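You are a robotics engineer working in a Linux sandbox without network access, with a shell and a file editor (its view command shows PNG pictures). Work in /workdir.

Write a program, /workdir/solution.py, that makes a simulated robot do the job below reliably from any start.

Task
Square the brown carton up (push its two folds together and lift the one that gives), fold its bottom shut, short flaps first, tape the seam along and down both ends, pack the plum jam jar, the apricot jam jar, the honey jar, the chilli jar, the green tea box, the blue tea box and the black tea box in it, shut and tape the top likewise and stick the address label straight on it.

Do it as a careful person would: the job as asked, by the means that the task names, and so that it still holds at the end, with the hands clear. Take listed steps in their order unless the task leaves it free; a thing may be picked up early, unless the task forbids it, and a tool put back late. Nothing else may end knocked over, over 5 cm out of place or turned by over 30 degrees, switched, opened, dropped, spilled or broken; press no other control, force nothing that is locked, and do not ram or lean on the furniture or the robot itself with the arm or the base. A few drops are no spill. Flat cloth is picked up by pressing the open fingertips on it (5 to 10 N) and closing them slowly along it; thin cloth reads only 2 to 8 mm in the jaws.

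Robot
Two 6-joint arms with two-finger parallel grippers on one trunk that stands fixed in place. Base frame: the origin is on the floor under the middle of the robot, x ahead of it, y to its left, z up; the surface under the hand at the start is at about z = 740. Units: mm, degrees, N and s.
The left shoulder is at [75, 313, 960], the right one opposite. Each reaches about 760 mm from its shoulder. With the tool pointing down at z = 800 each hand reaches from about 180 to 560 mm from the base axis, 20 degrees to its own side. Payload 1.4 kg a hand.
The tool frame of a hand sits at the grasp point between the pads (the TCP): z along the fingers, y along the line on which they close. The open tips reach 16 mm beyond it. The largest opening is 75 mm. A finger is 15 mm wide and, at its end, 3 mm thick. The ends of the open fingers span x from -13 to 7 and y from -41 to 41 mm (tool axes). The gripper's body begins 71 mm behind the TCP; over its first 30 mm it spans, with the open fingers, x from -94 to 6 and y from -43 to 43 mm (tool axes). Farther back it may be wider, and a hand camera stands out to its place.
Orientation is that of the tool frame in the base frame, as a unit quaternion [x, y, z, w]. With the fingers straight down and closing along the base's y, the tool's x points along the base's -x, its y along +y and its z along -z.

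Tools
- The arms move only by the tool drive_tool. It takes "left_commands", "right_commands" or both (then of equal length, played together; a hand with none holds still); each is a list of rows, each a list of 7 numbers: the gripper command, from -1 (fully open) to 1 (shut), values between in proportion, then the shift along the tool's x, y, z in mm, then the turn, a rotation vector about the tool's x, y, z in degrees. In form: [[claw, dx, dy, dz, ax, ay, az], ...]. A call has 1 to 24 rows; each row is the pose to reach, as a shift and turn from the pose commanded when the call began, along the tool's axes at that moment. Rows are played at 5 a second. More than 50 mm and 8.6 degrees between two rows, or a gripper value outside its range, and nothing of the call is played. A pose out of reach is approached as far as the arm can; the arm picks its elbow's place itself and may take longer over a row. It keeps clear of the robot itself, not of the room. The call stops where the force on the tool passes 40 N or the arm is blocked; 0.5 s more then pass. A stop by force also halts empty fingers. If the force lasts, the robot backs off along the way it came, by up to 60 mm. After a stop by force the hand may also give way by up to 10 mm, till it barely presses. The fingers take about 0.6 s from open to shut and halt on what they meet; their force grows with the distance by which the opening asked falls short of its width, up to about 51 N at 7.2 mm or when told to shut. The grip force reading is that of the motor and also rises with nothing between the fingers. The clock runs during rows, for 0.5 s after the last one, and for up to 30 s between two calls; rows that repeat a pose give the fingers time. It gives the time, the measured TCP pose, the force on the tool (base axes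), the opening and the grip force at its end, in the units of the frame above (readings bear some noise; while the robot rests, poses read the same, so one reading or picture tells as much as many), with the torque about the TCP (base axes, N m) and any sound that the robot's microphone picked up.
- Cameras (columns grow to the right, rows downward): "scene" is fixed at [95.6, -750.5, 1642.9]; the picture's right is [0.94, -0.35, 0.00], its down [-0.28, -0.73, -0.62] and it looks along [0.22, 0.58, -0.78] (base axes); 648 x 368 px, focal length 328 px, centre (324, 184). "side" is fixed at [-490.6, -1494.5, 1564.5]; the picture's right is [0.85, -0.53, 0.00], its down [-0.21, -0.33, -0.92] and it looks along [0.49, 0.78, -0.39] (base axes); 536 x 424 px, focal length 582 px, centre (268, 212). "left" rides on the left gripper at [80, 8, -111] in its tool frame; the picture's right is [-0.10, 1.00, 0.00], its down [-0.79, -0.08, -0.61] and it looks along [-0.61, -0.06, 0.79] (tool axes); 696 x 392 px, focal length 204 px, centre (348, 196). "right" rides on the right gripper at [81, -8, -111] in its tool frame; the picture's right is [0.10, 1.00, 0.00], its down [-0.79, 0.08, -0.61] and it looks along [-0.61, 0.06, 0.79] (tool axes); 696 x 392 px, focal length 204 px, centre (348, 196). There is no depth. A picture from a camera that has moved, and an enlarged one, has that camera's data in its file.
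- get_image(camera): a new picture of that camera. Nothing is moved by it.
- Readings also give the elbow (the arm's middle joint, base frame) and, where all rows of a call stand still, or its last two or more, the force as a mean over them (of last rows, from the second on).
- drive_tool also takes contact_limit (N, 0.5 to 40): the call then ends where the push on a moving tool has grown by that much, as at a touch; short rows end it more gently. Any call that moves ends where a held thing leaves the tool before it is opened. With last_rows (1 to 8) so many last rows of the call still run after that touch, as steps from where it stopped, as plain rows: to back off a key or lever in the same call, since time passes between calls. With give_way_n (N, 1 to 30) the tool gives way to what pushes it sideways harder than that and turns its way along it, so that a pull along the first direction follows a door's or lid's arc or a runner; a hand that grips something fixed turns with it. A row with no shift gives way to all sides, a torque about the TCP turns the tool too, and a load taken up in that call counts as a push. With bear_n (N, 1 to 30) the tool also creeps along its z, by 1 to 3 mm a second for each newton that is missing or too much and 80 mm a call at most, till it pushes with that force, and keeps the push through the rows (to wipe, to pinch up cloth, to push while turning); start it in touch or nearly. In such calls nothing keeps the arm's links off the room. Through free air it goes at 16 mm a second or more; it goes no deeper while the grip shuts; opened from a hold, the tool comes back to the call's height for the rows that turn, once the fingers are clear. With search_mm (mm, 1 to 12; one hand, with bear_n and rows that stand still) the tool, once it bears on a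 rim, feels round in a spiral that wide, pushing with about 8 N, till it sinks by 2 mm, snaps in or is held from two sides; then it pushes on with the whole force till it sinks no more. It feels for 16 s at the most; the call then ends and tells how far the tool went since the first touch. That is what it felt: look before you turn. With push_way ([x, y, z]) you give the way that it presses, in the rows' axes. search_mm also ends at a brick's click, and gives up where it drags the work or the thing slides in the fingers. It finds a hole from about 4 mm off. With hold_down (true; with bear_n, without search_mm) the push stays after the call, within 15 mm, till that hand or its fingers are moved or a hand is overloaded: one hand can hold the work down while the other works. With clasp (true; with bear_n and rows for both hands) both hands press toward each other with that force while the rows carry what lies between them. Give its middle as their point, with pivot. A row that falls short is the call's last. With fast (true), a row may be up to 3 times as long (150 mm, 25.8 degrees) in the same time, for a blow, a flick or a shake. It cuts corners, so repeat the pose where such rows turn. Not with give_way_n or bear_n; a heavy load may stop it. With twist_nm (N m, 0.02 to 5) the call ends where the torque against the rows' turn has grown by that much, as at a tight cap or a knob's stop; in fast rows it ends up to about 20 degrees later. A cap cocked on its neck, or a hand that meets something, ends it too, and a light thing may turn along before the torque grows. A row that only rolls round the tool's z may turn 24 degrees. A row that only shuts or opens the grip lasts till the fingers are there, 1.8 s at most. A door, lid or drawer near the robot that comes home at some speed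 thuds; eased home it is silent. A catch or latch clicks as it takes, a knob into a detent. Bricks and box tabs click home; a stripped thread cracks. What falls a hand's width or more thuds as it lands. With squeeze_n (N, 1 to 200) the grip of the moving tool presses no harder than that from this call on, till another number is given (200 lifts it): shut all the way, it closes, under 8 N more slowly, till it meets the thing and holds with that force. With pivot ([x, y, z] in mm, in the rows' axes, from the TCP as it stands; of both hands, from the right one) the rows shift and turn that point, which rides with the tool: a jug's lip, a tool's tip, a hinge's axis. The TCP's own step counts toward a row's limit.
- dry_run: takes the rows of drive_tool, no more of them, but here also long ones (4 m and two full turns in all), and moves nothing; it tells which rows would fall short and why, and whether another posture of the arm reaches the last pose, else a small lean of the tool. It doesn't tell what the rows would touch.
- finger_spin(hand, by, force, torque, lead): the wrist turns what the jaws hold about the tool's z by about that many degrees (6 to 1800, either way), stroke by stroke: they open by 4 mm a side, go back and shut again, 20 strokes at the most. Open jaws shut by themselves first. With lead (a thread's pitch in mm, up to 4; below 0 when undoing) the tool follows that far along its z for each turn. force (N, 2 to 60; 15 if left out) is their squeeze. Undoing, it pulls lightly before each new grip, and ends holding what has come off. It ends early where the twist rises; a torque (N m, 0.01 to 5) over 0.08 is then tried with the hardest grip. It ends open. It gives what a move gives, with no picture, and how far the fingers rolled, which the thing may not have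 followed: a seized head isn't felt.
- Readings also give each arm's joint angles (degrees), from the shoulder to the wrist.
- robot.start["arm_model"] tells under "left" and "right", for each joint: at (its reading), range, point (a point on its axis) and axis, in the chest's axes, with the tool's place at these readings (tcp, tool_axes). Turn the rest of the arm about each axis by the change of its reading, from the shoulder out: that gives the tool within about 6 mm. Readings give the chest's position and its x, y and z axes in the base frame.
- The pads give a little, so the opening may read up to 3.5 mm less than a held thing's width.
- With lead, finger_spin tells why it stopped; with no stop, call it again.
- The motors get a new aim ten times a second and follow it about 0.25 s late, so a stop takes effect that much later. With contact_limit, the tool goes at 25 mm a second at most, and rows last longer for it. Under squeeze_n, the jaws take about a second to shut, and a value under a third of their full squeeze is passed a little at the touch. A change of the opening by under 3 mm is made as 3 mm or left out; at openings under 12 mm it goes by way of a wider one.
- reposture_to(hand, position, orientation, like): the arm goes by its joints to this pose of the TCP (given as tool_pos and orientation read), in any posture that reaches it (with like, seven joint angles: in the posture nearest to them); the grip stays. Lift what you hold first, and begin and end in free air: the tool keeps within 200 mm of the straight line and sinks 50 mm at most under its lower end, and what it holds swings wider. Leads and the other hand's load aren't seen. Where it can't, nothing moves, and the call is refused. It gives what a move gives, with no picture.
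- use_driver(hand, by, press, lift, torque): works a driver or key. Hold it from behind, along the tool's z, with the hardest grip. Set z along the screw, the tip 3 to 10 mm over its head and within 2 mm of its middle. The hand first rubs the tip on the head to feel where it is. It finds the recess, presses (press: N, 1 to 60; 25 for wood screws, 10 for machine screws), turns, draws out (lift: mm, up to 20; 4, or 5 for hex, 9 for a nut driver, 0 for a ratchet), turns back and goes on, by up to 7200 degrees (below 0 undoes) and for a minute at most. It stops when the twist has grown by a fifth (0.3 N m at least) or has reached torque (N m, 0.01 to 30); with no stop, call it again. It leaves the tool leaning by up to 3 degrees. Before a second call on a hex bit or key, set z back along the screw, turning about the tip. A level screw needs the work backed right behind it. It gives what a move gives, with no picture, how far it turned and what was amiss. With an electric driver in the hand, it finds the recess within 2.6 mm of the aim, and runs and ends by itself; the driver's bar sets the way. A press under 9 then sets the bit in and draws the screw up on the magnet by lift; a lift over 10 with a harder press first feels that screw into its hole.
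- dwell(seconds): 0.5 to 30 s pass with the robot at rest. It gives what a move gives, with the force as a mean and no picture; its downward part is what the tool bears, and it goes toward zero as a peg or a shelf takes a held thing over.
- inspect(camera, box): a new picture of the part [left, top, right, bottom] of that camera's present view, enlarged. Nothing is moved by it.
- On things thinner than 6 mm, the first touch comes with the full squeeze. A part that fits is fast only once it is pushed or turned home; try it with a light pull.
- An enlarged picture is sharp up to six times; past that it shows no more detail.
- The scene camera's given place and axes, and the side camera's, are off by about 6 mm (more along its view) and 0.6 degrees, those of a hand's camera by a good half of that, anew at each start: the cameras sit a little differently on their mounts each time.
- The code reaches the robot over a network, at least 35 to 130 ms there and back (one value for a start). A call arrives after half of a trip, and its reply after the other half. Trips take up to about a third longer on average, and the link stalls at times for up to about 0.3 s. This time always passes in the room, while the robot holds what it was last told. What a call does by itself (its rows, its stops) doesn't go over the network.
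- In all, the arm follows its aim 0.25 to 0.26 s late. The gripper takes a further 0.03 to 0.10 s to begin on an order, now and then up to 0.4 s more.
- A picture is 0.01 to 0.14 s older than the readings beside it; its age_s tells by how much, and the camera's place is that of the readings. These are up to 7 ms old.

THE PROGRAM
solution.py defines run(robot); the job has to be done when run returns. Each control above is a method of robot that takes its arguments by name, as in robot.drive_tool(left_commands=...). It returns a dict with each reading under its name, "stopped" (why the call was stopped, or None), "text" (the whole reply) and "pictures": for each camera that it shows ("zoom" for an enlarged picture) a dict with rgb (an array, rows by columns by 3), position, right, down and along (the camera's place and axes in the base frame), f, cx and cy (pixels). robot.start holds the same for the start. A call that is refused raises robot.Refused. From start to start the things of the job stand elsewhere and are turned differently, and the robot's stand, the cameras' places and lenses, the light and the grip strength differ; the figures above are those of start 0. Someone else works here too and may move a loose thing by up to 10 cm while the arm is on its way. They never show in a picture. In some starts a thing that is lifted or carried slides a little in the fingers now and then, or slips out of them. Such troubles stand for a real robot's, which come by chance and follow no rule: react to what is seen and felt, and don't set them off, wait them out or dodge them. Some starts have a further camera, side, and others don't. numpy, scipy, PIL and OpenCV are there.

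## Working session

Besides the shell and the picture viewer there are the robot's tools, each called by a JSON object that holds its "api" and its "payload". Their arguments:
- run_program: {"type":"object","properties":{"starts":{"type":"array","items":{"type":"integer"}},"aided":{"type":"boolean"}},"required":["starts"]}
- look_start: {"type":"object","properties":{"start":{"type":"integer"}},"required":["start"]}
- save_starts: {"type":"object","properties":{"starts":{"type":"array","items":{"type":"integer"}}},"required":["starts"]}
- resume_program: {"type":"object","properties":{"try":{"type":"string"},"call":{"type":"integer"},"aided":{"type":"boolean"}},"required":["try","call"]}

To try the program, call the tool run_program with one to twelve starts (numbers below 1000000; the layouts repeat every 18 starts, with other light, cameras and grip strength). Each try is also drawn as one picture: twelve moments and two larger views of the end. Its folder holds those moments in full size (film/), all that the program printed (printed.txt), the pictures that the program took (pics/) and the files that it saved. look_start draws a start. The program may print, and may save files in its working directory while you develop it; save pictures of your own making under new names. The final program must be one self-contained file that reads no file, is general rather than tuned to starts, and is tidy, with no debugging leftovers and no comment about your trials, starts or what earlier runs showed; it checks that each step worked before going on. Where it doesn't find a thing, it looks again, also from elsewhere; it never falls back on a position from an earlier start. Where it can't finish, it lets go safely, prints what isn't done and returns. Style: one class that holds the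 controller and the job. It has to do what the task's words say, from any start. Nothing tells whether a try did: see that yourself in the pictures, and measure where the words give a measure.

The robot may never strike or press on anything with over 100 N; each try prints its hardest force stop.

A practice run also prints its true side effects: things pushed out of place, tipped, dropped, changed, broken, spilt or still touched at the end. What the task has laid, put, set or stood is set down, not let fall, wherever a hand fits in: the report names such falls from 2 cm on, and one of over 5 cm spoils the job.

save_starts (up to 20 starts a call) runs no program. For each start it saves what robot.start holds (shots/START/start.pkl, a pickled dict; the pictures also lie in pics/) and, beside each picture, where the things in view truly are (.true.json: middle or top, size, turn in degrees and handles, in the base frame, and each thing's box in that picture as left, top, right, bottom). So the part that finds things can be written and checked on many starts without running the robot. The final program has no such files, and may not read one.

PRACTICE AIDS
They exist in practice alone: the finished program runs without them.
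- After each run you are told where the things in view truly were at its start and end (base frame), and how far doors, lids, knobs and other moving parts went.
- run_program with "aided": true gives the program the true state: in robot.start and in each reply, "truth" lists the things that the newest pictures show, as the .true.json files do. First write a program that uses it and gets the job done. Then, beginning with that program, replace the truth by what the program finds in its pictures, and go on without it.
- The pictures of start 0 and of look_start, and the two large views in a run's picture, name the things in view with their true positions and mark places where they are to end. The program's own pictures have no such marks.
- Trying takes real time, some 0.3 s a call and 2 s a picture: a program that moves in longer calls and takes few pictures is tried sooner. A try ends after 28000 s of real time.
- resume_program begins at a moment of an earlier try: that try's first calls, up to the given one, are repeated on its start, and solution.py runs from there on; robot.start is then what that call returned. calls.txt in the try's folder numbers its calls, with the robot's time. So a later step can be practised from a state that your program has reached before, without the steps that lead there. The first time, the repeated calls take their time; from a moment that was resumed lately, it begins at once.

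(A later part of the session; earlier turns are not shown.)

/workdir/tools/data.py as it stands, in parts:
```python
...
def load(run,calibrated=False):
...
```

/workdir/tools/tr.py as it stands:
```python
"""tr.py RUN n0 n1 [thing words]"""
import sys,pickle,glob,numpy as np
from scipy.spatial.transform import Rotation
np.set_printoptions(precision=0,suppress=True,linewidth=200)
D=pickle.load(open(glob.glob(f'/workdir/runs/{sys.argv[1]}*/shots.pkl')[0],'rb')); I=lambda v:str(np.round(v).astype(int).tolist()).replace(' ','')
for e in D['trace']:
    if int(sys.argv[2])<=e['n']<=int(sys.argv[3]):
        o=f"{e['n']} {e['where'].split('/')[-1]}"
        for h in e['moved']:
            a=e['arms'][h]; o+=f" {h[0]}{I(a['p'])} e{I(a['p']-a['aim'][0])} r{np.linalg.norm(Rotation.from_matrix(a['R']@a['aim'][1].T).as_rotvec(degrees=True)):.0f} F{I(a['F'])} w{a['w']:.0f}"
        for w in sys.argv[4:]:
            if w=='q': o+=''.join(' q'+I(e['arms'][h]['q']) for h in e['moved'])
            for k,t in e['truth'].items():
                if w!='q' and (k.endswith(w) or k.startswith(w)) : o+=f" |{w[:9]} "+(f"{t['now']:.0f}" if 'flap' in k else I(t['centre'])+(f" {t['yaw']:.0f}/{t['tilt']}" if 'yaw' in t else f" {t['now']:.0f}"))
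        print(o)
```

View /workdir/runs/077_start71/film.png

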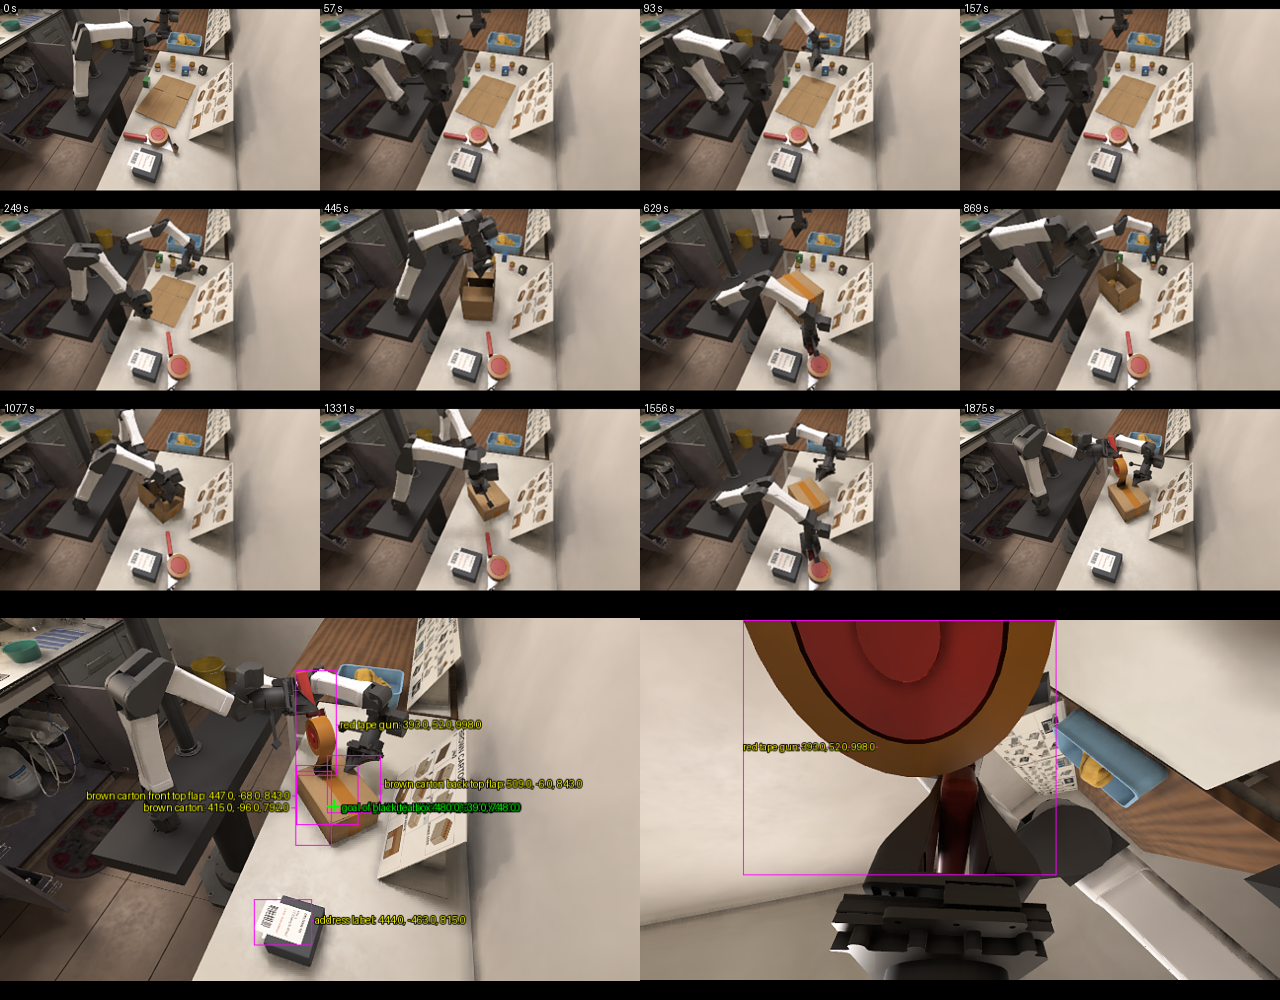

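```bash
cd /workdir && for r in runs/077_* runs/073_*; do echo -n "$(basename $r | sed 's/_start/:/') "; grep "grip roller" $r/printed.txt | sed 's/.*roller \[ *//; s/\].*//' | awk '{printf "(%d %d %d) ", $1,$2,$3}'; echo; done; cat src/g_carton.py
```

```text
077:66 
077:67 (-2 0 4) (-2 1 3) 
077:68 (2 2 -2) (3 3 -5) (0 2 0) (1 2 -1) 
077:69 (-6 2 6) (-6 3 5) (-6 2 3) (-6 3 4) 
077:70 (-2 6 8) (-1 6 5) (0 6 2) (0 6 2) 
077:71 (-2 3 4) (0 3 2) (-15 5 57) (-5 6 33) (-4 4 36) (-3 3 3) (-2 3 5) (-6 3 9) 
077:72 (-1 3 1) (-1 3 -1) (0 3 -5) (1 3 -7) 
077:73 (-2 1 8) (-1 2 8) (-2 1 8) (-2 2 5) 
077:74 (0 1 1) (0 2 0) (-1 1 3) (-1 1 1) 
077:75 (-2 1 1) (-2 1 1) (-1 2 1) (-1 2 0) 
077:76 (-5 2 6) (-4 1 4) (-8 1 12) (-7 2 12) 
077:77 (-1 1 13) (-1 2 10) (0 1 5) (0 2 6) 
073:54 (0 3 0) (1 4 -3) (0 3 1) (1 4 -2) 
073:55 (-5 1 26) (-1 3 21) (0 1 0) (3 2 2) (0 1 14) (0 2 11) 
073:56 (-1 3 1) (0 4 -2) (-3 3 0) (0 3 4) 
073:57 (0 2 0) (1 2 -1) (0 2 0) (0 3 -3) 
073:58 (-2 1 2) (-2 0 2) (1 0 -1) (1 1 0) (-1 0 2) (-1 1 2) (-4 0 13) (-4 1 12) 
073:59 (-1 2 1) (-1 3 0) (-1 2 0) (-1 3 1) (-3 3 2) (-3 3 1) (-1 2 1) (-1 2 2) 
073:60 (-7 2 8) (-7 3 8) (-2 3 4) (-1 4 3) 
073:61 (-3 1 5) (-3 2 4) (-6 0 7) (-6 1 7) 
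073:62 (0 0 1) (2 0 4) (-1 0 12) (-1 1 11) 
073:63 (-3 1 5) (-3 2 5) (-7 1 5) (-7 2 3) (-2 2 7) (-2 2 5) (-3 3 0) (-3 2 2) 
073:64 (2 0 0) (3 2 -2) (-2 2 8) (-2 2 5) (-3 1 12) (-2 1 10) 
073:65 (-1 3 16) (-1 3 12) (-4 2 6) (-4 3 5) 
    # ------------------------------------------------------------ opening and turning the carton

    def flat_site(self):
        """Where the carton would lie if it fell flat, and the angle by which it stands open."""
        angle = 90 + self.carton.x[3] if self.carton.stance else 0
        return shifted(self.carton.x, 0, 85 * cos(angle) - 85), angle

    def prise_open(self, left_lean, right_lean):
        """Push the flat carton's folds together, the right one lifted a little, till the layers part."""
        def push(*stages, step=10):
            self.work([brace(207, -6, min(force, 25), left_lean) for _, force in stages],
                      [lifting(*stage, right_lean) for stage in stages], step=step)

        self.work(brace(214, 15, 0, left_lean), lifter(-217, 20), settle=1)
        self.work(brace(214, -6, 0, left_lean), lifter(-217, 4), step=5)
        push((1, 5), step=6)
        push((8, 8), (8, 11))
        push((8, 25), (8, 25), (8, 25), (12, 22), (18, 16), (30, 10))
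        push((45, 7))
        left, right = (self.pose(arm) for arm in self.arms)
        if length(left.p + 16 * left.R[:, 2] - right.p - 16 * right.R[:, 2]) > 404:
            push((25, 5), (2, 3))
            raise RuntimeError("the carton doesn't open")

    def square_up(self, leans):
        """Open the carton and bend the tube past square, so that it stays."""
        was, hovers = self.flat_site()[0], (brace(220, 150), lifter(-215, 150))
        self.site = (fold_site(was), 0)
        self.approach(*hovers, hold=2)
        self.find_carton(*self.arms, views=[self.photo(arm) for arm in self.arms])
        site, angle = self.flat_site()
        if length(site[:2] - was[:2]) > 20:
            raise RuntimeError("the carton is not where it was")
        start, slide = fold_site(site), np.clip(site[1] + 141, 0, 121) if angle else 121
        self.site, goal = (start, 0), shifted(fold_site(site, .4), 0, -slide)
        for arm, hover in zip(self.arms, hovers):
            self.stay(arm, placed(hover, start))
        self.carton.maybe = [(carton_at(shifted(site, 0, 85 - 85 * cos(each)), each - 90), LYING) for each in (25, 55)]
        if angle:
            self.work(brace(214, 15), lifting(angle - 6, 0, off=25), settle=1)
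            self.work(brace(214, -6), lifting(angle - 6, 0, off=10), step=5)
        else:
            self.prise_open(*next(leans))
        stages = np.linspace(angle or 45, 90, 4)[1:]
        self.work([brace(207, -6, 4)] * 3, [lifting(each, 4) for each in stages], step=14)
        self.work(brace(207, 28, x=-15), step=8)
        self.expect((carton_at(shifted(site, 0, 84 - slide)), LYING), (carton_at(shifted(site, 0, 35 - slide), -35), LYING))
        self.go([placed(brace(207, 29, 0, 35, -15), (start + goal) / 2), placed(brace(207, 26, 0, 60, -15), goal)],
                [placed(overbending(90, 5), x) for x in ((start + goal) / 2, goal)], step=10)
        self.site = (goal, 0)
        self.work(right=[overbending(each) for each in range(90, 146, 5)], step=12)
        self.wait(30)
        self.work(right=[overbending(each) for each in range(140, 69, -10)], step=20)
        self.work([brace(246, 34, 0, 60, -15), brace(266, 230)], [lifter(-124, 200, lean=20, x=-20)] * 2)
        self.find_carton(*self.arms)
        if abs(self.carton.x[3]) > 15:
            raise RuntimeError("the carton doesn't stay square")

    def clasped(self, x, height, half, pitch, lean, push=0):
        """Both hands' poses on two walls, at a place whose y runs from the right hand to the left."""
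        return [placed(clasping(arm.side, half, each, push, lean), x, height)
                for arm, each in zip(self.arms, np.broadcast_to(pitch, 2))]

    def clasp(self, x, height, half, pitch, lean, push):
        """Take the carton between both hands' shut fingers."""
        left, right = self.clasped(x, height + 110, half + 45, np.maximum(pitch, 55), lean)
        self.move(self.right, self.reachable(self.right, right))
        self.move(self.left, self.reachable(self.left, left))
        self.go(*zip(*[self.clasped(x, height + lift, half + off, pitch, lean) for lift, off in ((20, 25), (0, 20))]),
                hold=2, settle=1)
        self.go(*zip(*[self.clasped(x, height, half, pitch, lean, force) for force in (0, push)]), step=8, hold=2)

    def bring(self, stages, half, lean, push):
        """Lead the clasped carton through (place, height, pitch) stages, then let go of it."""
        self.go(*zip(*[self.clasped(x, height, half, pitch, lean, push) for x, height, pitch in stages]),
                step=12, turn=3.5, hold=1)
        x, height, pitch = stages[-1]
        self.go(*zip(*[self.clasped(x, height, half + off, pitch, lean) for off in (0, 25)]), step=10)
        self.go(*self.clasped(x, height + 60, half + 70, np.minimum(pitch, 72), lean))

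    def tumble(self, start, low, goal, high, half, pitches, lift, *ways):
        """Lift the carton off-centre between two fingertips, so that it swings down by a quarter turn."""
        first, last = max(pitches[0], np.interp(start[0], (280, 380), (80, 30))), pitches[1]
        self.clasp(start, low, half, first, 42, 6)
        self.expect(*ways)
        stages = [(start + (goal - start) * t, high * sin(90 * t) + low * cos(90 * t) + lift, first + (last - first) * t)
                  for t in np.linspace(0, 1, 9)]
        self.bring(stages + [(goal, high + 4, last), (goal, high - 3, last)], half, 42, 6)
        self.find_carton(*self.arms)

    def slide(self, goal, height, half, lean, push, lift):
        """Clasp the carton in the middle of its end walls and shift it, each hand at its roomiest pitch."""
        places = np.linspace(self.carton.x[:3], goal, 7)

        def room(arm, pitch):
            poses = [placed(clasping(arm.side, half + 8, pitch, 0, lean), x, height) for x in places]
            return self.room(arm, poses, self.things(self.carton)).min()

        pitch = [max(range(44, 87, 3), key=lambda each: room(arm, each)) for arm in self.arms]
        self.clasp(places[0], height, half, pitch, lean, push)
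        self.bring([(x, height + lift, pitch) for x in places[:-1]] + [(goal, height, pitch)], half, lean, push)
        self.shift_carton(goal)
        self.find_carton(*self.arms)

    def stand_bottom_up(self):
        carton, goal = self.carton, self.spot("folding")
        if carton.stance is LYING:
            if carton.x[0] < 425:
                self.slide(goal + (40, 0, -10), 90, 122, 42, 6, 8)
            self.tumble(shifted(carton.x, -30), 90, goal, 166.5, 122, (32, 95), 14,
                        (carton_at(goal), BOTTOM_UP), (carton_at(shifted(goal, 30)), LYING))
        if carton.stance is not BOTTOM_UP:
            raise RuntimeError("the carton doesn't stand up")

    def straighten(self):
        """Take the standing tube by both short flaps and bend it a little past square."""
        start, goal = self.carton.x[:4], np.r_[self.spot("folding"), 0]
        goal[3] = 11 if start[3] < 0 else -3
        self.site = (start, 187)
        self.approach(*[astride(arm.side, start[3], 49, 60) for arm in self.arms])
        self.work(*[astride(arm.side, start[3], 49, 35) for arm in self.arms], settle=1)
        self.work(*[astride(arm.side, start[3], 49) for arm in self.arms], step=15)
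        if not all([1 < self.jaws(arm, SHUT) < 8 for arm in self.arms]):
            raise RuntimeError("a hand has missed its short flap")
        self.go(*[[placed(astride(arm.side, x[3], SHUT), x, 187) for x in np.linspace(start, goal, 6)[1:]]
                  for arm in self.arms], step=15, turn=4, hold=2, settle=1)
        self.site = (goal, 187)
        self.work(*[astride(arm.side, 3, SHUT) for arm in self.arms])
        self.work(*[astride(arm.side, 3, 30) for arm in self.arms], hold=3)
        self.work(*[astride(arm.side, 3, 30, 60) for arm in self.arms])
        self.carton.x[:4] = *goal[:3], 0
        self.find_carton(*self.arms)

    def turn_upright(self):
        """Two quarter turns, each lifting the side that is to be on top."""
        carton, spot = self.carton, self.spot("turning")

        def grip(ahead):
            return shifted(vec(*carton.x[:2], wrap(carton.x[2] - 90, 180)), ahead)

        def at(ahead, yaw=90, flaps=0):
            return carton_at(spot + (ahead, 0, yaw), 0, [flaps] * 4)

        if carton.stance is BOTTOM_UP:
            self.tumble(grip(-50), 134, spot, 170, 87, (60, 95), 20,
                        (at(2), ON_END), (at(-50), UPRIGHT), (at(50, 90, 90), BOTTOM_UP))
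        if carton.stance is ON_END:
            way = int(np.sign(sin(carton.x[2])))
            self.tumble(grip(-33 * way), 100, spot - (16 + 24 * way, 0, 0), 84, 87, (45, 90)[::way], 20, (at(-16), UPRIGHT),
                        (at(9 * way - 16, 90 * way), ON_END), (at(-57 * way - 16, -90 * way), ON_END))
        if carton.stance is not UPRIGHT:
            raise RuntimeError("the carton doesn't turn upright")

    def drag_to(self, name):
        """Slide the open, upright carton to a spot by its far flap."""
        carton, goal = self.carton, self.spot(name)
        for _ in range(3):
            start = carton.x[:3]
            if length(start[:2] - goal[:2]) < 18 and abs(start[2] - goal[2]) < 6:
                return
            self.site = (start, 102.5)
            self.approach(dragging(49, 70))
            self.work(dragging(49, 40), settle=1)
            self.work(dragging(49), step=15)
            self.jaws(self.left, SHUT)
            self.go([placed(dragging(SHUT), start + (goal - start) * t, 102.5) for t in np.linspace(.2, 1, 5)],
                    step=15, turn=4, settle=1)
            self.site = (goal, 102.5)
            self.jaws(self.left, 26)
            self.work(dragging(26, 70))
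            self.shift_carton(goal)
            self.find_carton(*self.arms)
        raise RuntimeError("the carton doesn't slide into place")

    def shift_carton(self, x):
        """Note the carton's new place; what is packed goes along."""
        self.goods = [good for good in self.goods if not good.packed]
        self.carton.x = np.r_[x, self.carton.x[3:]]

    # ------------------------------------------------------------ folding

    def crease_short_flaps(self, height, right, most):
        """Bend both short flaps past shut and hold them there, so that they spring back only a little."""
        def both(angles, push=0, off=0):
            return [[flap(angle, min(max(angle, 0) / 10, push), off) for angle in angles] for flap in (left_flap, right)]

        self.site = (self.carton.x, height)
        self.approach(moved(left_flap(-15, 0, 25), 70 * Z), moved(right(-15, 0, 15), 70 * Z))
        self.work(left_flap(-15, 0, 15), right(-15, 0, 10), hold=1, settle=1)
        self.work(*both(np.linspace(0, 48, 5), 4.5), step=15, hold=1)
        self.work(*both(np.linspace(60, most, 5), 4.5), step=15, hold=1)
        self.wait(20)
        self.work(*both((100, 85, 70, 52), off=6))
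        self.work(moved(left_flap(52, 0, 6), vec(0, 35, 70)), moved(right(52, 0, 6), 40 * Z))

    def hold_short_flaps(self, rest, push):
        """The left hand pushes its flap down until the right hand has both."""
        self.work(keeping(rest, 0, 15), wedge(rest, 0, 25))
        self.work([keeping(rest + 5), keeping(80, 4), keeping(100, 4.5)], step=10, hold=1)
        self.settle(self.right)
        self.work(right=[wedge(rest), wedge(75, 3), wedge(85, 3.5), wedge(93, 3.5)], step=8, hold=1)
        pressing = [wedge(100 if push > 6 else 91)._replace(force=vec(0, 1.2, -force)) for force in np.linspace(5.5, push, 3)]
        self.work([keeping(92, 1)] + [moved(keeping(85, 0, 8), vec(0, y, z)) for y, z in ((12, 0), (65, 55))], pressing, step=15)

    def free_short_flaps(self):
        self.work(right=[wedge(93), wedge(93, grip=26), wedge(93, grip=SHUT), wedge(93, 0, 75, SHUT), HOVERING])

    def pinch_flap(self, flap, angle):
        """Take a long flap by its left end and turn it at least far enough to keep the short flaps down."""
        opening = 34 if angle else 60
        self.work(pinching(flap, angle, opening, back=60), settle=1)
        self.work(pinching(flap, angle, opening), step=15)
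        if not 1 < self.jaws(self.left, SHUT) < 8:
            raise RuntimeError("the left hand has missed a long flap")
        self.work([pinching(flap, each, push=4) for each in np.linspace(angle, 42, 4)], step=10, turn=4, hold=1)

    def long_flaps(self):
        """The angles of the near and the far long flap; those not yet folded count as upright."""
        return [min(angle, 84) if angle > 20 else 0 for angle in self.carton.x[6:]]

    def shut_far_flap(self, first):
        stages = [stage for stage in ((8, 6), (20, 7), (33, 7), (45, 7), (60, 7), (75, 8), (86, 9), (90, 18)) if stage[0] > first]
        self.work([sweeping(FAR, *stage) for stage in [(first, 0)] + stages], step=8, hold=1)
        self.work(right=[holding(90), holding(90, 0, 30), moved(holding(90, 0, 70), vec(-50, -90, 0))])
        self.carton.x[4:] = 90
        self.find_carton(self.right)
        if self.carton.x[6:].min() < 72:
            raise RuntimeError("the long flaps are not shut")

    def fold_near_bottom_flap(self):
        """Fold the short flaps, then the near long one. By that the left hand also swings the carton round."""
        carton, goal, angle = self.carton, self.spot("taping"), self.long_flaps()[0]
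        if angle:
            self.site = (carton.x, 187)
            self.approach(pinching(NEAR, angle, 34, back=60), HOVERING)
            self.pinch_flap(NEAR, angle)
        else:
            for _ in range(3):
                if carton.x[4:6].max() < 25 and (
                        abs(carton.x[3]) > 4 or abs(carton.x[:3] - self.spot("folding")) @ (1, 1, 4) > 45):
                    self.straighten()
            self.crease_short_flaps(187, right_flap, 112)
            carton.x[4:6] = 70
            self.find_carton(*self.arms)
            self.site = (carton.x, 187)
            self.approach(keeping(65, 0, 60), wedge(65, 0, 70))
            self.hold_short_flaps(65, 5.5)
            self.pinch_flap(NEAR, 0)
            self.free_short_flaps()
        self.go(*[[placed(pose, x, 187) for x in np.linspace(carton.x[:3], goal, 7)[1:]]
                  for pose in (pinching(NEAR, 42, push=2), HOVERING)], step=12, turn=3, hold=2)
        self.shift_carton(goal)
        self.site = (goal, 187)
        self.work([pinching(NEAR, each, push=4) for each in (55, 65, 72)], step=10, turn=4, hold=1)
        self.work(right=holding(72, 0, 30), settle=1)
        self.work(right=[holding(72), holding(72, 6)], step=10, hold=1)
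        self.work(pinching(NEAR, 70, 18), hold=2)
        self.work([pinching(NEAR, 66, 18, back=25), pinching(NEAR, 60, 18, back=60)])

    def fold_bottom(self):
        """Fold the flaps that aren't folded yet. The left hand is left holding the long ones shut."""
        near, far = self.long_flaps()
        if near < 72:
            self.fold_near_bottom_flap()
        else:
            self.site = (self.carton.x, 187)
            self.approach(pinching(FAR, 0, 60, back=90), holding(near, 0, 30))
        self.work(right=[holding(80, 7), holding(90, 11)], step=8, hold=1)
        if far < 42:
            self.pinch_flap(FAR, far)
            self.work([pinching(FAR, angle, push=4) for angle in (55, 65, 72)], step=10, turn=4, hold=1)
            self.wait(10)
            self.work([pinching(FAR, angle, push=2) for angle in (60, 45)], step=10, turn=5)
            self.work(pinching(FAR, 42, 26), hold=2)
            self.work(pinching(FAR, 42, 26, back=60))
        first = max(far - 5, 38)
        self.work([moved(sweeping(FAR, first, 0, 35), vec(6, y, 0)) for y in (70, 0)], settle=1)
        self.shut_far_flap(first)

    def fold_top(self):
        """Likewise on the packed carton, which is heavy enough for the long flaps to be pushed over."""
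        near, far = (max(angle - 5, 0) for angle in self.long_flaps())
        outside = sweeping(NEAR, near, 0, near / 3, 12)
        if near:
            self.site = (self.carton.x, 102.5)
            self.approach(moved(outside, vec(0, 50, 30)), HOVERING)
            self.work([outside, sweeping(NEAR, near)], step=15)
        else:
            self.crease_short_flaps(102.5, right_top_flap, 106)
            self.hold_short_flaps(60, 11)
            self.work([moved(outside, vec(0, 50, 15)), outside], settle=1)
            self.work([sweeping(NEAR, *stage) for stage in ((0, 0), (8, 6), (20, 8), (33, 8), (45, 8), (54, 8))],
                      step=8, hold=2)
            self.free_short_flaps()
        self.work([sweeping(NEAR, *stage) for stage in ((62, 9), (75, 10), (88, 11)) if stage[0] > near], step=8, hold=1)
        self.work(right=holding(88, 0, 30), settle=1)
        self.work(right=[holding(88), holding(90, 14)], step=10, hold=1)
        self.work([sweeping(NEAR, 88), sweeping(NEAR, 88, 0, 100), sweeping(FAR, far, 0, 50 + far / 2, 12),
                   sweeping(FAR, far, 0, far / 3, 12)], settle=1)
        self.shut_far_flap(far)
```

```bash
cd /workdir && python tools/tr.py 077_start71 566 583 "red tape" | cut -c1-150; echo; python tools/tr.py 077_start71 660 670 "red tape" | cut -c1-150; echo;  python tools/tr.py 077_start71 728 739 "red tape" | cut -c1-150; python tools/tp.py 077_start71 102.5 | sed -n '1,60p' | cut -c1-150 | tail -42
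```

```text
566 move:964 r[543,-366,840] e[-9,-9,-1] r1 F[-3,1,0] w60 |red tape [594,-403,769] -70/0
568 take_gun:1788 r[537,-369,804] e[-14,-8,2] r2 F[-2,2,8] w49 |red tape [594,-403,769] -70/0
569 settle:868 r[555,-362,801] e[5,-1,-1] r1 F[-4,0,0] w49 |red tape [605,-402,769] -75/0
570 take:1289 r[560,-369,787] e[7,-3,25] r3 F[-2,2,11] w49 |red tape [608,-408,769] -77/0
571 settle:868 r[565,-368,784] e[12,-1,22] r3 F[-5,2,14] w49 |red tape [609,-408,773] -81/6
572 jaws:875 r[572,-368,785] e[19,-1,23] r4 F[-3,2,13] w22 |red tape [616,-407,773] -70/6
573 jaws:875 r[572,-368,785] e[19,-1,23] r4 F[-2,3,13] w22 |red tape [616,-407,773] -70/6
574 take:1294 r[550,-369,794] e[-3,-3,-8] r2 F[1,-1,-5] w22 |red tape [591,-408,772] -69/4
575 move:964 r[623,-200,1022] e[15,-26,-58] r12 F[4,0,-4] w22 |red tape [655,-213,972] -97/76
576 move:964 r[606,-177,1066] e[-2,-3,-14] r2 F[2,0,-4] w22 |red tape [639,-180,1016] -96/85
578 tape:1865 r[583,-167,967] e[-8,-2,-12] r2 F[4,0,-4] w22 |red tape [602,-179,913] -138/68
579 settle:868 r[589,-167,976] e[-2,-1,-3] r0 F[0,0,-5] w22 |red tape [609,-177,921] -137/69
580 settle:868 r[592,-167,981] e[1,-1,2] r1 F[0,0,-5] w22 |red tape [612,-176,927] -135/70
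581 tape:1866 r[574,-154,1000] e[-1,0,-15] r1 F[5,-3,-6] w22 |red tape [596,-169,946] -133/68
582 tape:1868 r[575,-155,1005] e[0,-2,-15] r1 F[2,-1,-7] w22 |red tape [596,-169,951] -133/68
583 tape:1868 r[575,-155,1012] e[0,-2,-13] r1 F[3,-1,-6] w22 |red tape [596,-168,957] -133/68

661 take_gun:1788 r[550,-368,804] e[-1,-1,3] r0 F[0,0,1] w49 |red tape [594,-411,769] -70/0
662 settle:868 r[554,-367,803] e[3,1,2] r1 F[-3,0,1] w49 |red tape [594,-411,769] -70/0
663 take:1289 r[552,-372,764] e[-1,1,2] r0 F[1,1,0] w49 |red tape [594,-411,769] -70/0
664 jaws:875 r[554,-372,764] e[1,1,2] r1 F[0,0,3] w22 |red tape [595,-410,769] -70/0
665 jaws:875 r[554,-372,764] e[1,1,2] r0 F[-1,0,4] w22 |red tape [595,-410,769] -70/0
666 take:1294 r[552,-374,794] e[-1,-1,-8] r1 F[0,0,-5] w22 |red tape [592,-412,795] -70/1
667 move:964 r[629,-212,1029] e[16,-24,-51] r12 F[4,0,-3] w22 |red tape [652,-236,982] -64/88
668 move:964 r[614,-187,1074] e[1,1,-5] r1 F[3,0,-3] w22 |red tape [640,-201,1025] 18/97
670 tape:1865 r[592,-178,987] e[-1,2,5] r0 F[0,0,-3] w22 |red tape [610,-191,938] 141/89

729 take_gun:1788 r[561,-380,805] e[2,-1,4] r0 F[-4,0,0] w49 |red tape [602,-421,769] -70/0
730 settle:868 r[558,-377,801] e[0,2,0] r0 F[0,0,1] w49 |red tape [602,-421,769] -70/0
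731 take:1289 r[560,-383,765] e[-1,1,3] r0 F[2,0,1] w49 |red tape [602,-421,769] -70/0
732 settle:868 r[568,-384,765] e[8,1,3] r1 F[-4,0,1] w49 |red tape [602,-421,769] -70/0
733 jaws:875 r[567,-385,765] e[6,0,3] r1 F[-4,0,1] w22 |red tape [607,-420,770] -70/1
734 jaws:875 r[567,-385,765] e[6,0,3] r1 F[-4,1,2] w22 |red tape [607,-420,770] -70/1
735 take:1294 r[560,-384,796] e[0,1,-6] r1 F[4,-1,-6] w22 |red tape [596,-420,806] -71/15
736 move:964 r[628,-215,1029] e[13,-25,-51] r12 F[3,0,-5] w22 |red tape [644,-244,991] -86/82
737 move:964 r[616,-189,1078] e[1,1,-2] r1 F[3,0,-4] w22 |red tape [634,-210,1036] -54/90
739 tape:1865 r[600,-176,981] e[1,2,5] r0 F[0,0,-2] w22 |red tape [614,-193,938] 130/90
600 aim[-175,61] roll[-65,-42,55] F[-3,2,-6] w21.7 hdl[-46,-8,21] c[46,-24,22] | fw[-50,-16] y-11 t90 90 84
601 aim[-175,61] roll[-66,-177,60] F[-2,4,-6] w21.7 hdl[-47,-10,21] c[47,-25,22] | fw[-50,-16] y-11 t90 90 84
670 aim[-155,-40] roll[-35,-153,-36] F[0,0,-3] w21.8 hdl[-45,-8,-8] c[45,-25,17] | fw[-82,-14] y-0 t90 90 90
673 aim[-135,-4] roll[-33,-135,-9] F[1,-7,-7] w21.8 hdl[-43,-12,-9] c[47,-30,15] | fw[-82,-14] y-0 t90 90 90
674 aim[-135,1] roll[-33,-138,-4] F[1,-3,-7] w21.8 hdl[-42,-10,-8] c[48,-27,17] | fw[-82,-14] y-0 t90 90 90
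675 aim[-135,6] roll[-33,-139,1] F[1,-4,-6] w21.8 hdl[-43,-11,-7] c[48,-27,16] | fw[-82,-14] y-0 t90 90 90
676 aim[-135,11] roll[-33,-138,5] F[0,-2,-6] w21.8 hdl[-43,-10,-8] c[47,-27,16] | fw[-82,-14] y-0 t90 90 90
677 aim[-135,16] roll[-32,-133,16] F[0,-2,-6] w21.8 hdl[-43,-10,-7] c[47,-26,17] | fw[-82,-14] y-0 t90 90 90
678 aim[-135,21] roll[-32,-132,19] F[0,-1,-5] w21.8 hdl[-43,-9,-8] c[47,-27,16] | fw[-82,-14] y-0 t90 90 90
679 aim[-135,26] roll[-35,-114,24] F[1,-1,-5] w21.8 hdl[-44,-9,-8] c[47,-26,16] | fw[-82,-14] y-0 t90 90 90
680 aim[-115,20] roll[-35,-116,20] F[1,-2,3] w21.8 hdl[-46,-8,-7] c[45,-25,17] | fw[-82,-14] y-0 t90 90 90
681 aim[-19,21] roll[-37,-33,19] F[1,-2,5] w21.8 hdl[-47,-9,-8] c[44,-26,18] | fw[-83,-14] y-0 t90 90 90
684 aim[109,22] roll[-41,57,20] F[-2,-2,3] w21.8 hdl[-42,-5,-8] c[49,-24,18] | fw[-83,-14] y-0 t90 90 90
685 aim[109,22] roll[-41,69,20] F[-1,-1,2] w21.8 hdl[-40,-5,-7] c[49,-23,17] | fw[-83,-14] y-0 t90 90 90
739 aim[-153,-50] roll[-1,-152,-45] F[0,-1,-2] w21.8 hdl[-51,-9,-8] c[41,-25,5] | fw[-83,-12] y-0 t90 90 90
742 aim[-133,-14] roll[-1,-132,-18] F[0,-6,-6] w21.8 hdl[-50,-13,-9] c[42,-30,3] | fw[-83,-12] y-0 t90 90 90
743 aim[-133,-9] roll[-1,-136,-15] F[0,-3,-7] w21.8 hdl[-50,-10,-9] c[42,-27,4] | fw[-83,-12] y-0 t90 90 90
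744 aim[-133,-4] roll[-1,-136,-9] F[0,-2,-7] w21.8 hdl[-50,-11,-9] c[43,-27,4] | fw[-83,-12] y-0 t90 90 90
745 aim[-133,1] roll[-1,-136,-4] F[0,-3,-6] w21.8 hdl[-49,-11,-9] c[43,-27,4] | fw[-83,-12] y-0 t90 90 90
746 aim[-133,6] roll[1,-131,6] F[0,-1,-6] w21.8 hdl[-50,-10,-9] c[42,-26,4] | fw[-83,-12] y-0 t90 90 90
747 aim[-133,11] roll[-1,-130,9] F[-1,-1,-6] w21.8 hdl[-50,-11,-9] c[43,-26,4] | fw[-83,-12] y-0 t90 90 90
748 aim[-133,16] roll[-3,-114,13] F[0,0,-5] w21.8 hdl[-50,-9,-9] c[43,-26,5] | fw[-83,-12] y-0 t90 90 90
749 aim[-113,10] roll[-3,-113,10] F[1,-1,4] w21.8 hdl[-53,-8,-9] c[39,-25,5] | fw[-83,-12] y-0 t90 90 90
750 aim[-18,11] roll[-4,-34,9] F[2,-1,5] w21.8 hdl[-53,-10,-9] c[39,-27,5] | fw[-83,-12] y-0 t90 90 90
753 aim[103,14] roll[-8,56,10] F[-2,-1,2] w21.8 hdl[-49,-6,-9] c[44,-24,5] | fw[-83,-12] y-0 t90 90 90
754 aim[103,14] roll[-8,73,11] F[-3,-2,2] w21.8 hdl[-47,-5,-9] c[45,-23,4] | fw[-83,-12] y-0 t90 90 90
843 aim[-153,-48] roll[-4,-152,-44] F[0,1,-3] w21.9 hdl[-50,-10,-9] c[43,-25,4] | fw[-84,-13] y-0 t90 90 90
846 aim[-133,-12] roll[-3,-132,-16] F[0,-6,-7] w21.8 hdl[-48,-13,-10] c[44,-30,2] | fw[-85,-12] y-0 t90 90 90
847 aim[-133,-7] roll[-4,-136,-12] F[1,-2,-5] w21.8 hdl[-48,-10,-9] c[45,-27,3] | fw[-85,-12] y-0 t90 90 90
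848 aim[-133,-2] roll[-5,-136,-6] F[0,-3,-6] w21.8 hdl[-48,-11,-9] c[45,-27,3] | fw[-85,-12] y-0 t90 90 90
849 aim[-133,3] roll[-4,-136,-2] F[0,-3,-6] w21.8 hdl[-48,-11,-9] c[45,-27,4] | fw[-85,-12] y-0 t90 90 90
850 aim[-133,8] roll[-3,-131,8] F[0,-3,-6] w21.8 hdl[-48,-10,-9] c[44,-27,3] | fw[-85,-12] y-0 t90 90 90
851 aim[-133,13] roll[-3,-130,9] F[0,-2,-6] w21.8 hdl[-49,-10,-9] c[45,-28,4] | fw[-85,-12] y-0 t90 90 90
852 aim[-133,18] roll[-2,-124,15] F[0,0,-5] w21.8 hdl[-48,-10,-9] c[44,-27,3] | fw[-85,-12] y-0 t90 90 90
853 aim[-133,23] roll[-7,-111,16] F[0,-1,-5] w21.8 hdl[-49,-10,-9] c[44,-27,3] | fw[-85,-12] y-0 t90 90 90
854 aim[-114,12] roll[-4,-114,12] F[1,-2,3] w21.8 hdl[-51,-9,-9] c[42,-25,4] | fw[-85,-12] y-0 t90 90 90
855 aim[-19,12] roll[-4,-34,11] F[2,-1,5] w21.8 hdl[-51,-9,-9] c[42,-27,5] | fw[-85,-12] y-0 t90 90 90
910 aim[-153,-51] roll[-10,-151,-47] F[0,0,-3] w21.8 hdl[-53,-10,-9] c[40,-25,6] | fw[-84,-12] y-0 t90 90 90
913 aim[-133,-15] roll[-9,-132,-18] F[0,-7,-7] w21.8 hdl[-51,-12,-10] c[41,-30,5] | fw[-84,-12] y-0 t90 90 90
914 aim[-133,-10] roll[-9,-136,-14] F[0,-3,-7] w21.8 hdl[-51,-10,-9] c[42,-27,6] | fw[-84,-12] y-0 t90 90 90
915 aim[-133,-5] roll[-9,-136,-11] F[1,-2,-7] w21.8 hdl[-51,-10,-9] c[41,-27,6] | fw[-84,-12] y-0 t90 90 90
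916 aim[-133,0] roll[-9,-136,-6] F[0,-3,-5] w21.8 hdl[-51,-10,-9] c[42,-27,6] | fw[-84,-12] y-0 t90 90 90
```

```bash
cd /workdir && grep -h "carton \[" runs/077_start76/printed.txt | head -14 | cut -c1-150; echo;  grep -h "carton \[" runs/077_start70/printed.txt | head -9 | cut -c1-150; python tools/tr.py 077_start76 158 180 "brown carton inside" "back wall" | cut -c1-190; python - <<'EOF'
import pickle,glob
for f in sorted(glob.glob('/workdir/runs/077*/shots.pkl')):
    D=pickle.load(open(f,'rb')); o=''
    for e in D['trace']:
        if '/tape:' in e['where']:
            ln=e['where'].split(':')[1]
            if ln=='1865' and (not o or o[-1]!='|'): o+='|'
            if any('rip' in h for h in e['heard']): o+=f' {ln[2:]}'
    print(f.split('/')[3],o)
EOF
```

```text
  table {'near': np.float64(220.0), 'middle': np.float64(-45.0)} carton [388.2 -21.4  23.2] | apricot e=[1. 0.] z=771; chilli e=[-1. -4.] z=771; plum 
  [134|43] carton [388 -21  23] d=[0 0 0] s=0.93 k=0/1 true [385. -20. 747.] yaw 23 wall 2 bb0 fb0 lb0 rb0 bt0 ft0 lt0 rt0
  [156|45] carton [386 -60  25 -13   1  -1  -1   3] d=[-17  -4   2] s=0.89 k=0/2 true [382. -58. 826.] yaw 24 wall 77 bb0 fb1 lb0 rb-1 bt-1 ft0 lt1 rt
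  [170|47] carton [442 -58   6 -18   0  -2   0   2] d=[-13  -3   6] s=0.97 k=0/1 true [438. -56. 824.] yaw 5 wall 72 bb0 fb1 lb0 rb-1 bt-1 ft0 lt1 rt0
  [185|49] carton [445 -36   7 -21  -1  -1  -2   1] d=[30 19 -3] s=0.95 k=1/2 true [439. -36. 824.] yaw 7 wall 69 bb0 fb1 lb0 rb-1 bt-1 ft0 lt1 rt0
  [199|51] carton [444 -36   7 -20   3   4   1   2] d=[-2  0  0] s=0.90 k=0/6 true [439. -36. 824.] yaw 7 wall 69 bb0 fb1 lb0 rb-1 bt-1 ft0 lt1 rt0
  [214|53] carton [445 -13   7 -14  -1  -1  -1   0] d=[30 42 -3] s=0.93 k=1/2 true [438. -13. 826.] yaw 7 wall 76 bb0 fb1 lb0 rb-1 bt-1 ft0 lt1 rt0
  [228|55] carton [444 -13   7 -14   1  -2  -2   2] d=[-1  0  0] s=0.94 k=0/6 true [438. -13. 826.] yaw 7 wall 76 bb0 fb1 lb0 rb-1 bt-1 ft0 lt1 rt0
  [243|57] carton [443  19   7  -8  -1  -1  -1   1] d=[28 74 -3] s=0.94 k=1/2 true [438.  18. 828.] yaw 6 wall 81 bb0 fb1 lb0 rb-1 bt0 ft0 lt1 rt0
  [257|59] carton [443  18   6  -9   1   0  -3   2] d=[ 0 -1 -1] s=0.95 k=0/6 true [438.  18. 828.] yaw 6 wall 81 bb0 fb1 lb0 rb-1 bt0 ft0 lt1 rt0
  [272|61] carton [417 -58  11   0   4   3  -3   3] d=[ 2 -3  1] s=0.92 k=0/2 true [410. -58. 876.] yaw 10 wall 90 bb0 fb1 lb0 rb-1 bt0 ft0 lt1 rt0
  [287|63] carton [418 -60  11   1  71  71   0   1] d=[ 0 -2  1] s=0.93 k=0/1 true [412. -60. 876.] yaw 11 wall 90 bb0 fb1 lb74 rb70 bt0 ft0 lt1 rt0
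  [327|65] carton [429 -62  55  -1  90  89  85  92] d=[4 3 1] s=0.85 k=0/1 true [424. -60. 876.] yaw 54 wall 88 bb90 fb90 lb90 rb90 bt0 ft0 lt1 rt0
  [378|70] carton [436 -61  57  -1  90  90  91  92] d=[8 1 1] s=0.71 k=0/2 true [434. -64. 876.] yaw 57 wall 88 bb90 fb90 lb90 rb90 bt0 ft1 lt1 rt0

  table {'near': np.float64(220.0), 'middle': np.float64(10.0)} carton [393.3  38.5  19.7] | plum e=[-3.  6.] z=771; chilli e=[-3.  5.] z=771; apricot
  [121|39] carton [391  34  20] d=[-2 -4  0] s=0.81 k=0/1 true [392.  30. 747.] yaw 19 wall 2 bb0 fb0 lb0 rb0 bt0 ft0 lt0 rt0
  [143|41] carton [389  45  18] d=[-3 11 -2] s=0.97 k=0/3 true [386.  37. 747.] yaw 17 wall 2 bb0 fb0 lb0 rb0 bt0 ft0 lt0 rt0
  [147|43] carton [381  39  18] d=[-7 -5  0] s=0.73 k=0/1 true [386.  37. 747.] yaw 17 wall 2 bb0 fb0 lb0 rb0 bt0 ft0 lt0 rt0
  [167|45] carton [384   0  16  -7  -2   1  -1   0] d=[-9 -5 -3] s=0.94 k=0/2 true [380.  -8. 828.] yaw 15 wall 83 bb0 fb0 lb0 rb0 bt-1 ft0 lt1 rt0
  [181|47] carton [445 -53   4 -17  -2   2  -1   0] d=[-10   2   4] s=0.95 k=0/1 true [440. -62. 824.] yaw 3 wall 72 bb0 fb0 lb0 rb0 bt-1 ft0 lt1 rt0
  [196|49] carton [447 -11   4  -8   0   0   0   1] d=[32 44 -6] s=0.94 k=1/2 true [442. -20. 828.] yaw 4 wall 82 bb0 fb0 lb0 rb0 bt-1 ft0 lt1 rt0
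  [210|51] carton [446 -14   4  -8  -1  -1   0   0] d=[-1 -3  0] s=0.93 k=0/6 true [442. -20. 828.] yaw 4 wall 82 bb0 fb0 lb0 rb0 bt-1 ft0 lt1 rt0
  [225|53] carton [415 -55  11  -2  -1  -1   1   2] d=[0 0 1] s=0.86 k=0/2 true [411. -62. 876.] yaw 11 wall 87 bb0 fb1 lb0 rb0 bt-1 ft0 lt1 rt0
077_start66 
077_start67 | 66 71 72 75 75 77
077_start68 | 66 71 72 75 75 77| 66 71 72 75 75 77 78
077_start69 | 66 71 72 75 75 77| 66 68 71 72 75 75 77 78
077_start70 | 66 71 72 75 75 77| 66 71 72 75 75 77
077_start71 | 66 68 71 72 75 75 77| 66 68 71 72 75 75| 66 68 71 72 75| 66 71 72| 66 71 72 75 75
077_start72 | 66 71 72 75 75 77| 66 71 72 75 75 77
077_start73 | 66 71 72 75 75 77| 66 71 72 75 75 77
077_start74 | 66 71 72 75 75 77| 66 71 72 75 75 77
077_start75 | 66 71 72 75 75 77| 66 71 72 75 75 77 78
077_start76 | 66 71 72 75 75 77| 66 71 72 75 75 77 78
077_start77 | 66 68 71 72 75 75 77| 66 71 72 75 75 77Traceback (most recent call last):
  File "/workdir/tools/tr.py", line 14, in <module>
    if w!='q' and (k.endswith(w) or k.startswith(w)) : o+=f" |{w[:9]} "+(f"{t['now']:.0f}" if 'flap' in k else I(t['centre'])+(f" {t['yaw']:.0f}/{t['tilt']}" if 'yaw' in t else f" {t['now']:.0f}"))
                                                                                                                 ~^^^^^^^^^^
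KeyError: 'centre'
```

```bash
cd /workdir; python tools/tr.py 077_start76 163 182 "back wall" "left wall" | cut -c1-190; echo;  python tools/tr.py 077_start76 203 211 "back wall" "left wall" | cut -c1-190; echo;  python tools/tr.py 077_start76 261 268 "back wall" "left wall" | cut -c1-190; cat src/b_shapes.py | sed -n 1,75p
```

```text
163 bring:1531 l[455,104,843] e[1,1,1] r0 F[1,-1,-1] w0 r[450,-213,840] e[0,0,-1] r0 F[-1,1,0] w0 |left wall [427,66,825] 72
164 bring:1532 l[452,148,903] e[1,1,2] r1 F[2,0,0] w0 r[456,-259,901] e[6,-2,0] r1 F[-1,0,-1] w0 |left wall [427,66,825] 72
165 move:964 l[381,71,1000] e[-2,-2,1] r0 F[0,0,-2] w0 |back wall [441,-81,907] 108
167 move:964 l[294,321,1022] e[-1,1,2] r0 F[1,0,1] w0 |back wall [441,-81,907] 108
168 move:964 r[401,-225,994] e[0,1,0] r1 F[-1,-1,-1] w0 |back wall [441,-81,907] 108
170 move:964 r[295,-321,1022] e[0,-1,2] r0 F[1,-1,2] w0 |back wall [441,-81,907] 108
171 move:964 r[425,-239,949] e[0,0,0] r0 F[0,0,1] w0 |back wall [441,-81,907] 108
172 move:964 l[383,116,945] e[-3,1,-4] r1 F[0,1,1] w0 |back wall [441,-81,907] 108 |left wall [427,66,825] 72
173 clasp:1522 l[388,89,837] e[2,0,1] r0 F[0,1,1] w0 r[417,-214,833] e[-2,0,-3] r1 F[0,-1,1] w0 |left wall [427,66,825] 72
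174 settle:868 r[418,-215,835] e[-1,0,-2] r0 F[2,0,-1] w0 |left wall [427,66,825] 72
175 clasp:1524 l[393,72,840] e[5,3,3] r1 F[-2,8,3] w0 r[416,-198,833] e[-1,-3,-3] r1 F[2,-8,-2] w0 |left wall [427,63,825] 71
176 bring:1528 l[395,58,954] e[2,-18,39] r8 F[-3,1,-2] w0 r[431,-166,953] e[-8,20,38] r7 F[-3,0,-1] w0 |back wall [439,-38,912] 101 |left wall [424,99,827] 79
177 bring:1528 l[395,60,928] e[2,-16,12] r4 F[0,0,1] w0 r[434,-164,927] e[-5,21,12] r5 F[0,-1,1] w0 |back wall [439,-38,912] 101 |left wall [424,99,827] 79
178 bring:1531 l[387,98,915] e[-1,-2,0] r2 F[1,-1,0] w0 r[444,-210,918] e[1,0,3] r1 F[-4,1,0] w0 |back wall [442,-66,905] 111 |left wall [425,85,824] 69
179 bring:1532 l[376,143,978] e[0,-1,3] r0 F[2,0,1] w0 r[447,-256,973] e[0,-1,-2] r1 F[2,0,1] w0 |back wall [442,-66,905] 111 |left wall [425,85,824] 69
180 move:964 l[351,127,1036] e[1,0,2] r0 F[1,0,0] w0 |back wall [442,-66,905] 111
182 move:964 l[295,321,1021] e[0,1,1] r0 F[-1,1,-1] w0 |back wall [442,-66,905] 111

203 settle:868 l[391,110,839] e[5,-1,3] r1 F[0,0,-2] w0 r[425,-192,838] e[2,0,2] r0 F[-2,0,0] w0 |left wall [425,85,824] 69
204 clasp:1524 l[393,95,838] e[5,4,2] r1 F[-2,9,3] w0 r[419,-176,834] e[-1,-3,-2] r1 F[1,-8,1] w0 |left wall [426,86,824] 70
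205 bring:1528 l[394,61,954] e[1,-15,38] r8 F[-2,1,0] w0 r[431,-163,953] e[-8,22,37] r7 F[-4,1,0] w0 |back wall [440,-28,912] 102 |left wall [424,111,827] 78
206 bring:1528 l[394,60,928] e[1,-16,13] r4 F[-1,0,1] w0 r[434,-164,926] e[-5,21,10] r5 F[0,0,1] w0 |back wall [440,-28,912] 102 |left wall [424,111,827] 78
207 bring:1531 l[391,94,926] e[2,-6,11] r3 F[2,-1,2] w0 r[445,-210,918] e[1,0,2] r0 F[-4,1,0] w0 |back wall [440,-29,912] 102 |left wall [424,110,827] 78
208 bring:1532 l[376,143,978] e[-1,-1,3] r1 F[2,-1,1] w0 r[447,-257,973] e[0,-1,-2] r1 F[2,-1,0] w0 |back wall [441,-33,910] 104 |left wall [424,108,827] 76
209 move:964 l[324,44,1064] e[-1,-2,0] r0 F[-2,0,-1] w0 |back wall [441,-33,910] 104
211 move:964 l[294,321,1021] e[-1,1,1] r0 F[1,0,2] w0 |back wall [441,-33,910] 104

261 settle:868 l[394,165,843] e[7,-1,7] r1 F[0,0,-1] w0 r[423,-138,838] e[4,1,2] r1 F[-2,0,1] w0 |left wall [424,139,828] 81
262 clasp:1524 l[391,148,835] e[2,3,-1] r1 F[-3,8,2] w0 r[422,-122,838] e[5,-3,1] r1 F[0,-7,2] w0 |left wall [426,137,828] 81
263 bring:1528 l[390,86,936] e[-3,10,20] r5 F[-4,7,-1] w0 r[439,-179,942] e[0,6,26] r6 F[-1,-6,-1] w0 |left wall [396,71,898] 90
264 bring:1528 l[390,77,915] e[-3,2,-1] r1 F[0,7,1] w0 r[440,-187,914] e[1,-2,-1] r1 F[1,-8,0] w0 |left wall [390,63,876] 90
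265 bring:1531 l[389,101,912] e[0,1,-3] r1 F[2,0,0] w0 r[444,-210,918] e[1,0,2] r0 F[-4,2,0] w0 |left wall [389,62,876] 90
266 bring:1532 l[376,143,977] e[-1,-1,2] r0 F[1,0,1] w0 r[446,-256,974] e[0,0,-1] r1 F[3,-2,0] w0 |left wall [389,62,876] 90
267 move:964 l[339,87,1059] e[-1,0,1] r0 F[0,0,-2] w0 |left wall [389,62,876] 90
# ---------------------------------------------------------------- the things
# A place on the table is (x, y, yaw). The carton's own x runs across it, away from the robot,
# and its own y along it, to the left.

def place(parts, x):
    """Convex parts given in a thing's own frame, set on the table."""
    R = rot(Z, x[2])
    return [part @ R.T + (x[0], x[1], TABLE) for part in parts]


def block_at(x, middle, half):
    return Block(place([vec(*middle)], x)[0], rot(Z, x[2]), vec(*half))


def shifted(x, ahead, left=0.0, turn=0.0):
    """A place moved along its own axes."""
    return vec(*place([vec(ahead, left, 0)], x)[0][:2], x[2] + turn)


def flat_carton(x):
    """The upper faces of the flat carton."""
    def face(reach, *stations):
        return vec(*[(side * reach, y, z) for side in (-1, 1) for y, z in stations])

    return place([face(136.5, (-201.5, 13.5), (31.5, 13.5)), face(132.6, (38.5, 13.4), (201.5, 6.7)),
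                  face(50.5, (-205, 13.5), (35, 13.5)), face(47, (35, 13.5), (205, 6.6)),
                  face(130, (20, 13.5), (50, 13))], x)


# The opened carton's stances: its axes, the angle of the flaps at its own lower end, its middle's height.
Stance = namedtuple("Stance", "R lower height")
LYING = Stance(rot(Y, -90), 0, 88.5)
BOTTOM_UP = Stance(np.eye(3), 0, 136.5)
ON_END = Stance(rot(X, -90), 90, 123.5)
UPRIGHT = Stance(np.eye(3), 90, 52.3)
HALF_LONG, HALF_WIDE, HALF_HIGH = 121.7, 86.8, 50.5


def panels(x, stance):
    """Walls and flaps as blocks. x: place, shear, and the upper flaps' angles (left, right, near, far)."""
    across, blocks = level(x[3]), []
    walls = ((HALF_LONG * Y, across, HALF_WIDE, 47), (-HALF_LONG * Y, across, HALF_WIDE, 47),
             (-HALF_WIDE * across, Y, HALF_LONG, HALF_HIGH), (HALF_WIDE * across, Y, HALF_LONG, HALF_HIGH))
    for (middle, along, half, high), upper in zip(walls, x[4:]):
        out = unit(middle - along * (middle @ along))
        blocks.append((middle, (along, out, Z), (half + 1.7, 1.75, high)))
        for end, angle in ((Z, upper), (-Z, stance.lower)):
            way, normal = end * cos(angle) - out * sin(angle), end * sin(angle) + out * cos(angle)
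            blocks.append((middle + end * high + way * 43, (along, normal, way), (half - 5.2, 1.75, 43)))
    R = rot(Z, x[2]) @ stance.R
    centre = vec(x[0], x[1], TABLE + stance.height * (cos(x[3]) if stance is LYING else 1))
    return [Block(centre + R @ p, R @ np.stack(axes, 1), vec(*half)) for p, axes, half in blocks]


def carton_blocks(x, stance):
    return panels(x, stance) if stance else [block_at(x, (0, 0, 7), (137, 205, 7))]


def carton_shape(stance):
    return (lambda x: [corners(block) for block in panels(x, stance)]) if stance else flat_carton


def carton_at(x, shear=0, flaps=(0, 0, 0, 0)):
    return vec(*x[:3], shear, *flaps)


# How the upper flaps stand at the stages of folding, when no hand holds them.
FLAP_STAGES = (0, 0, 0, 0), (70, 70, 0, 0), (80, 80, 45, 0), (88, 88, 50, 50), (90, 90, 90, 90)

# The tape gun's frame lies in the middle of its handle, with x toward the roller.
GUN_HEIGHT, GUN_WEIGHT, GUN_CENTRE, ROLLER = 29.0, .45 * 9.81, vec(105, 15, 0), vec(231, -34, 0)
GUN_RED = [vec(*product((-65, 65), (-10, 10), (-11, 11))), cylinder(38, 24, 25) + (126, 28, 0)]
GUN_ROLL = cylinder(54, -23, 25, 32) + (126, 28, 0)
GUN_BALLS = vec(*[(x, 0, 0, 15) for x in (-55, -25, 5, 35, 65)], (185, -15, 0, 27), (222, -22, 0, 27),
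                *[(126 + 30 * cos(a), 28 + 30 * sin(a), 0, 26) for a in range(0, 360, 60)])
```

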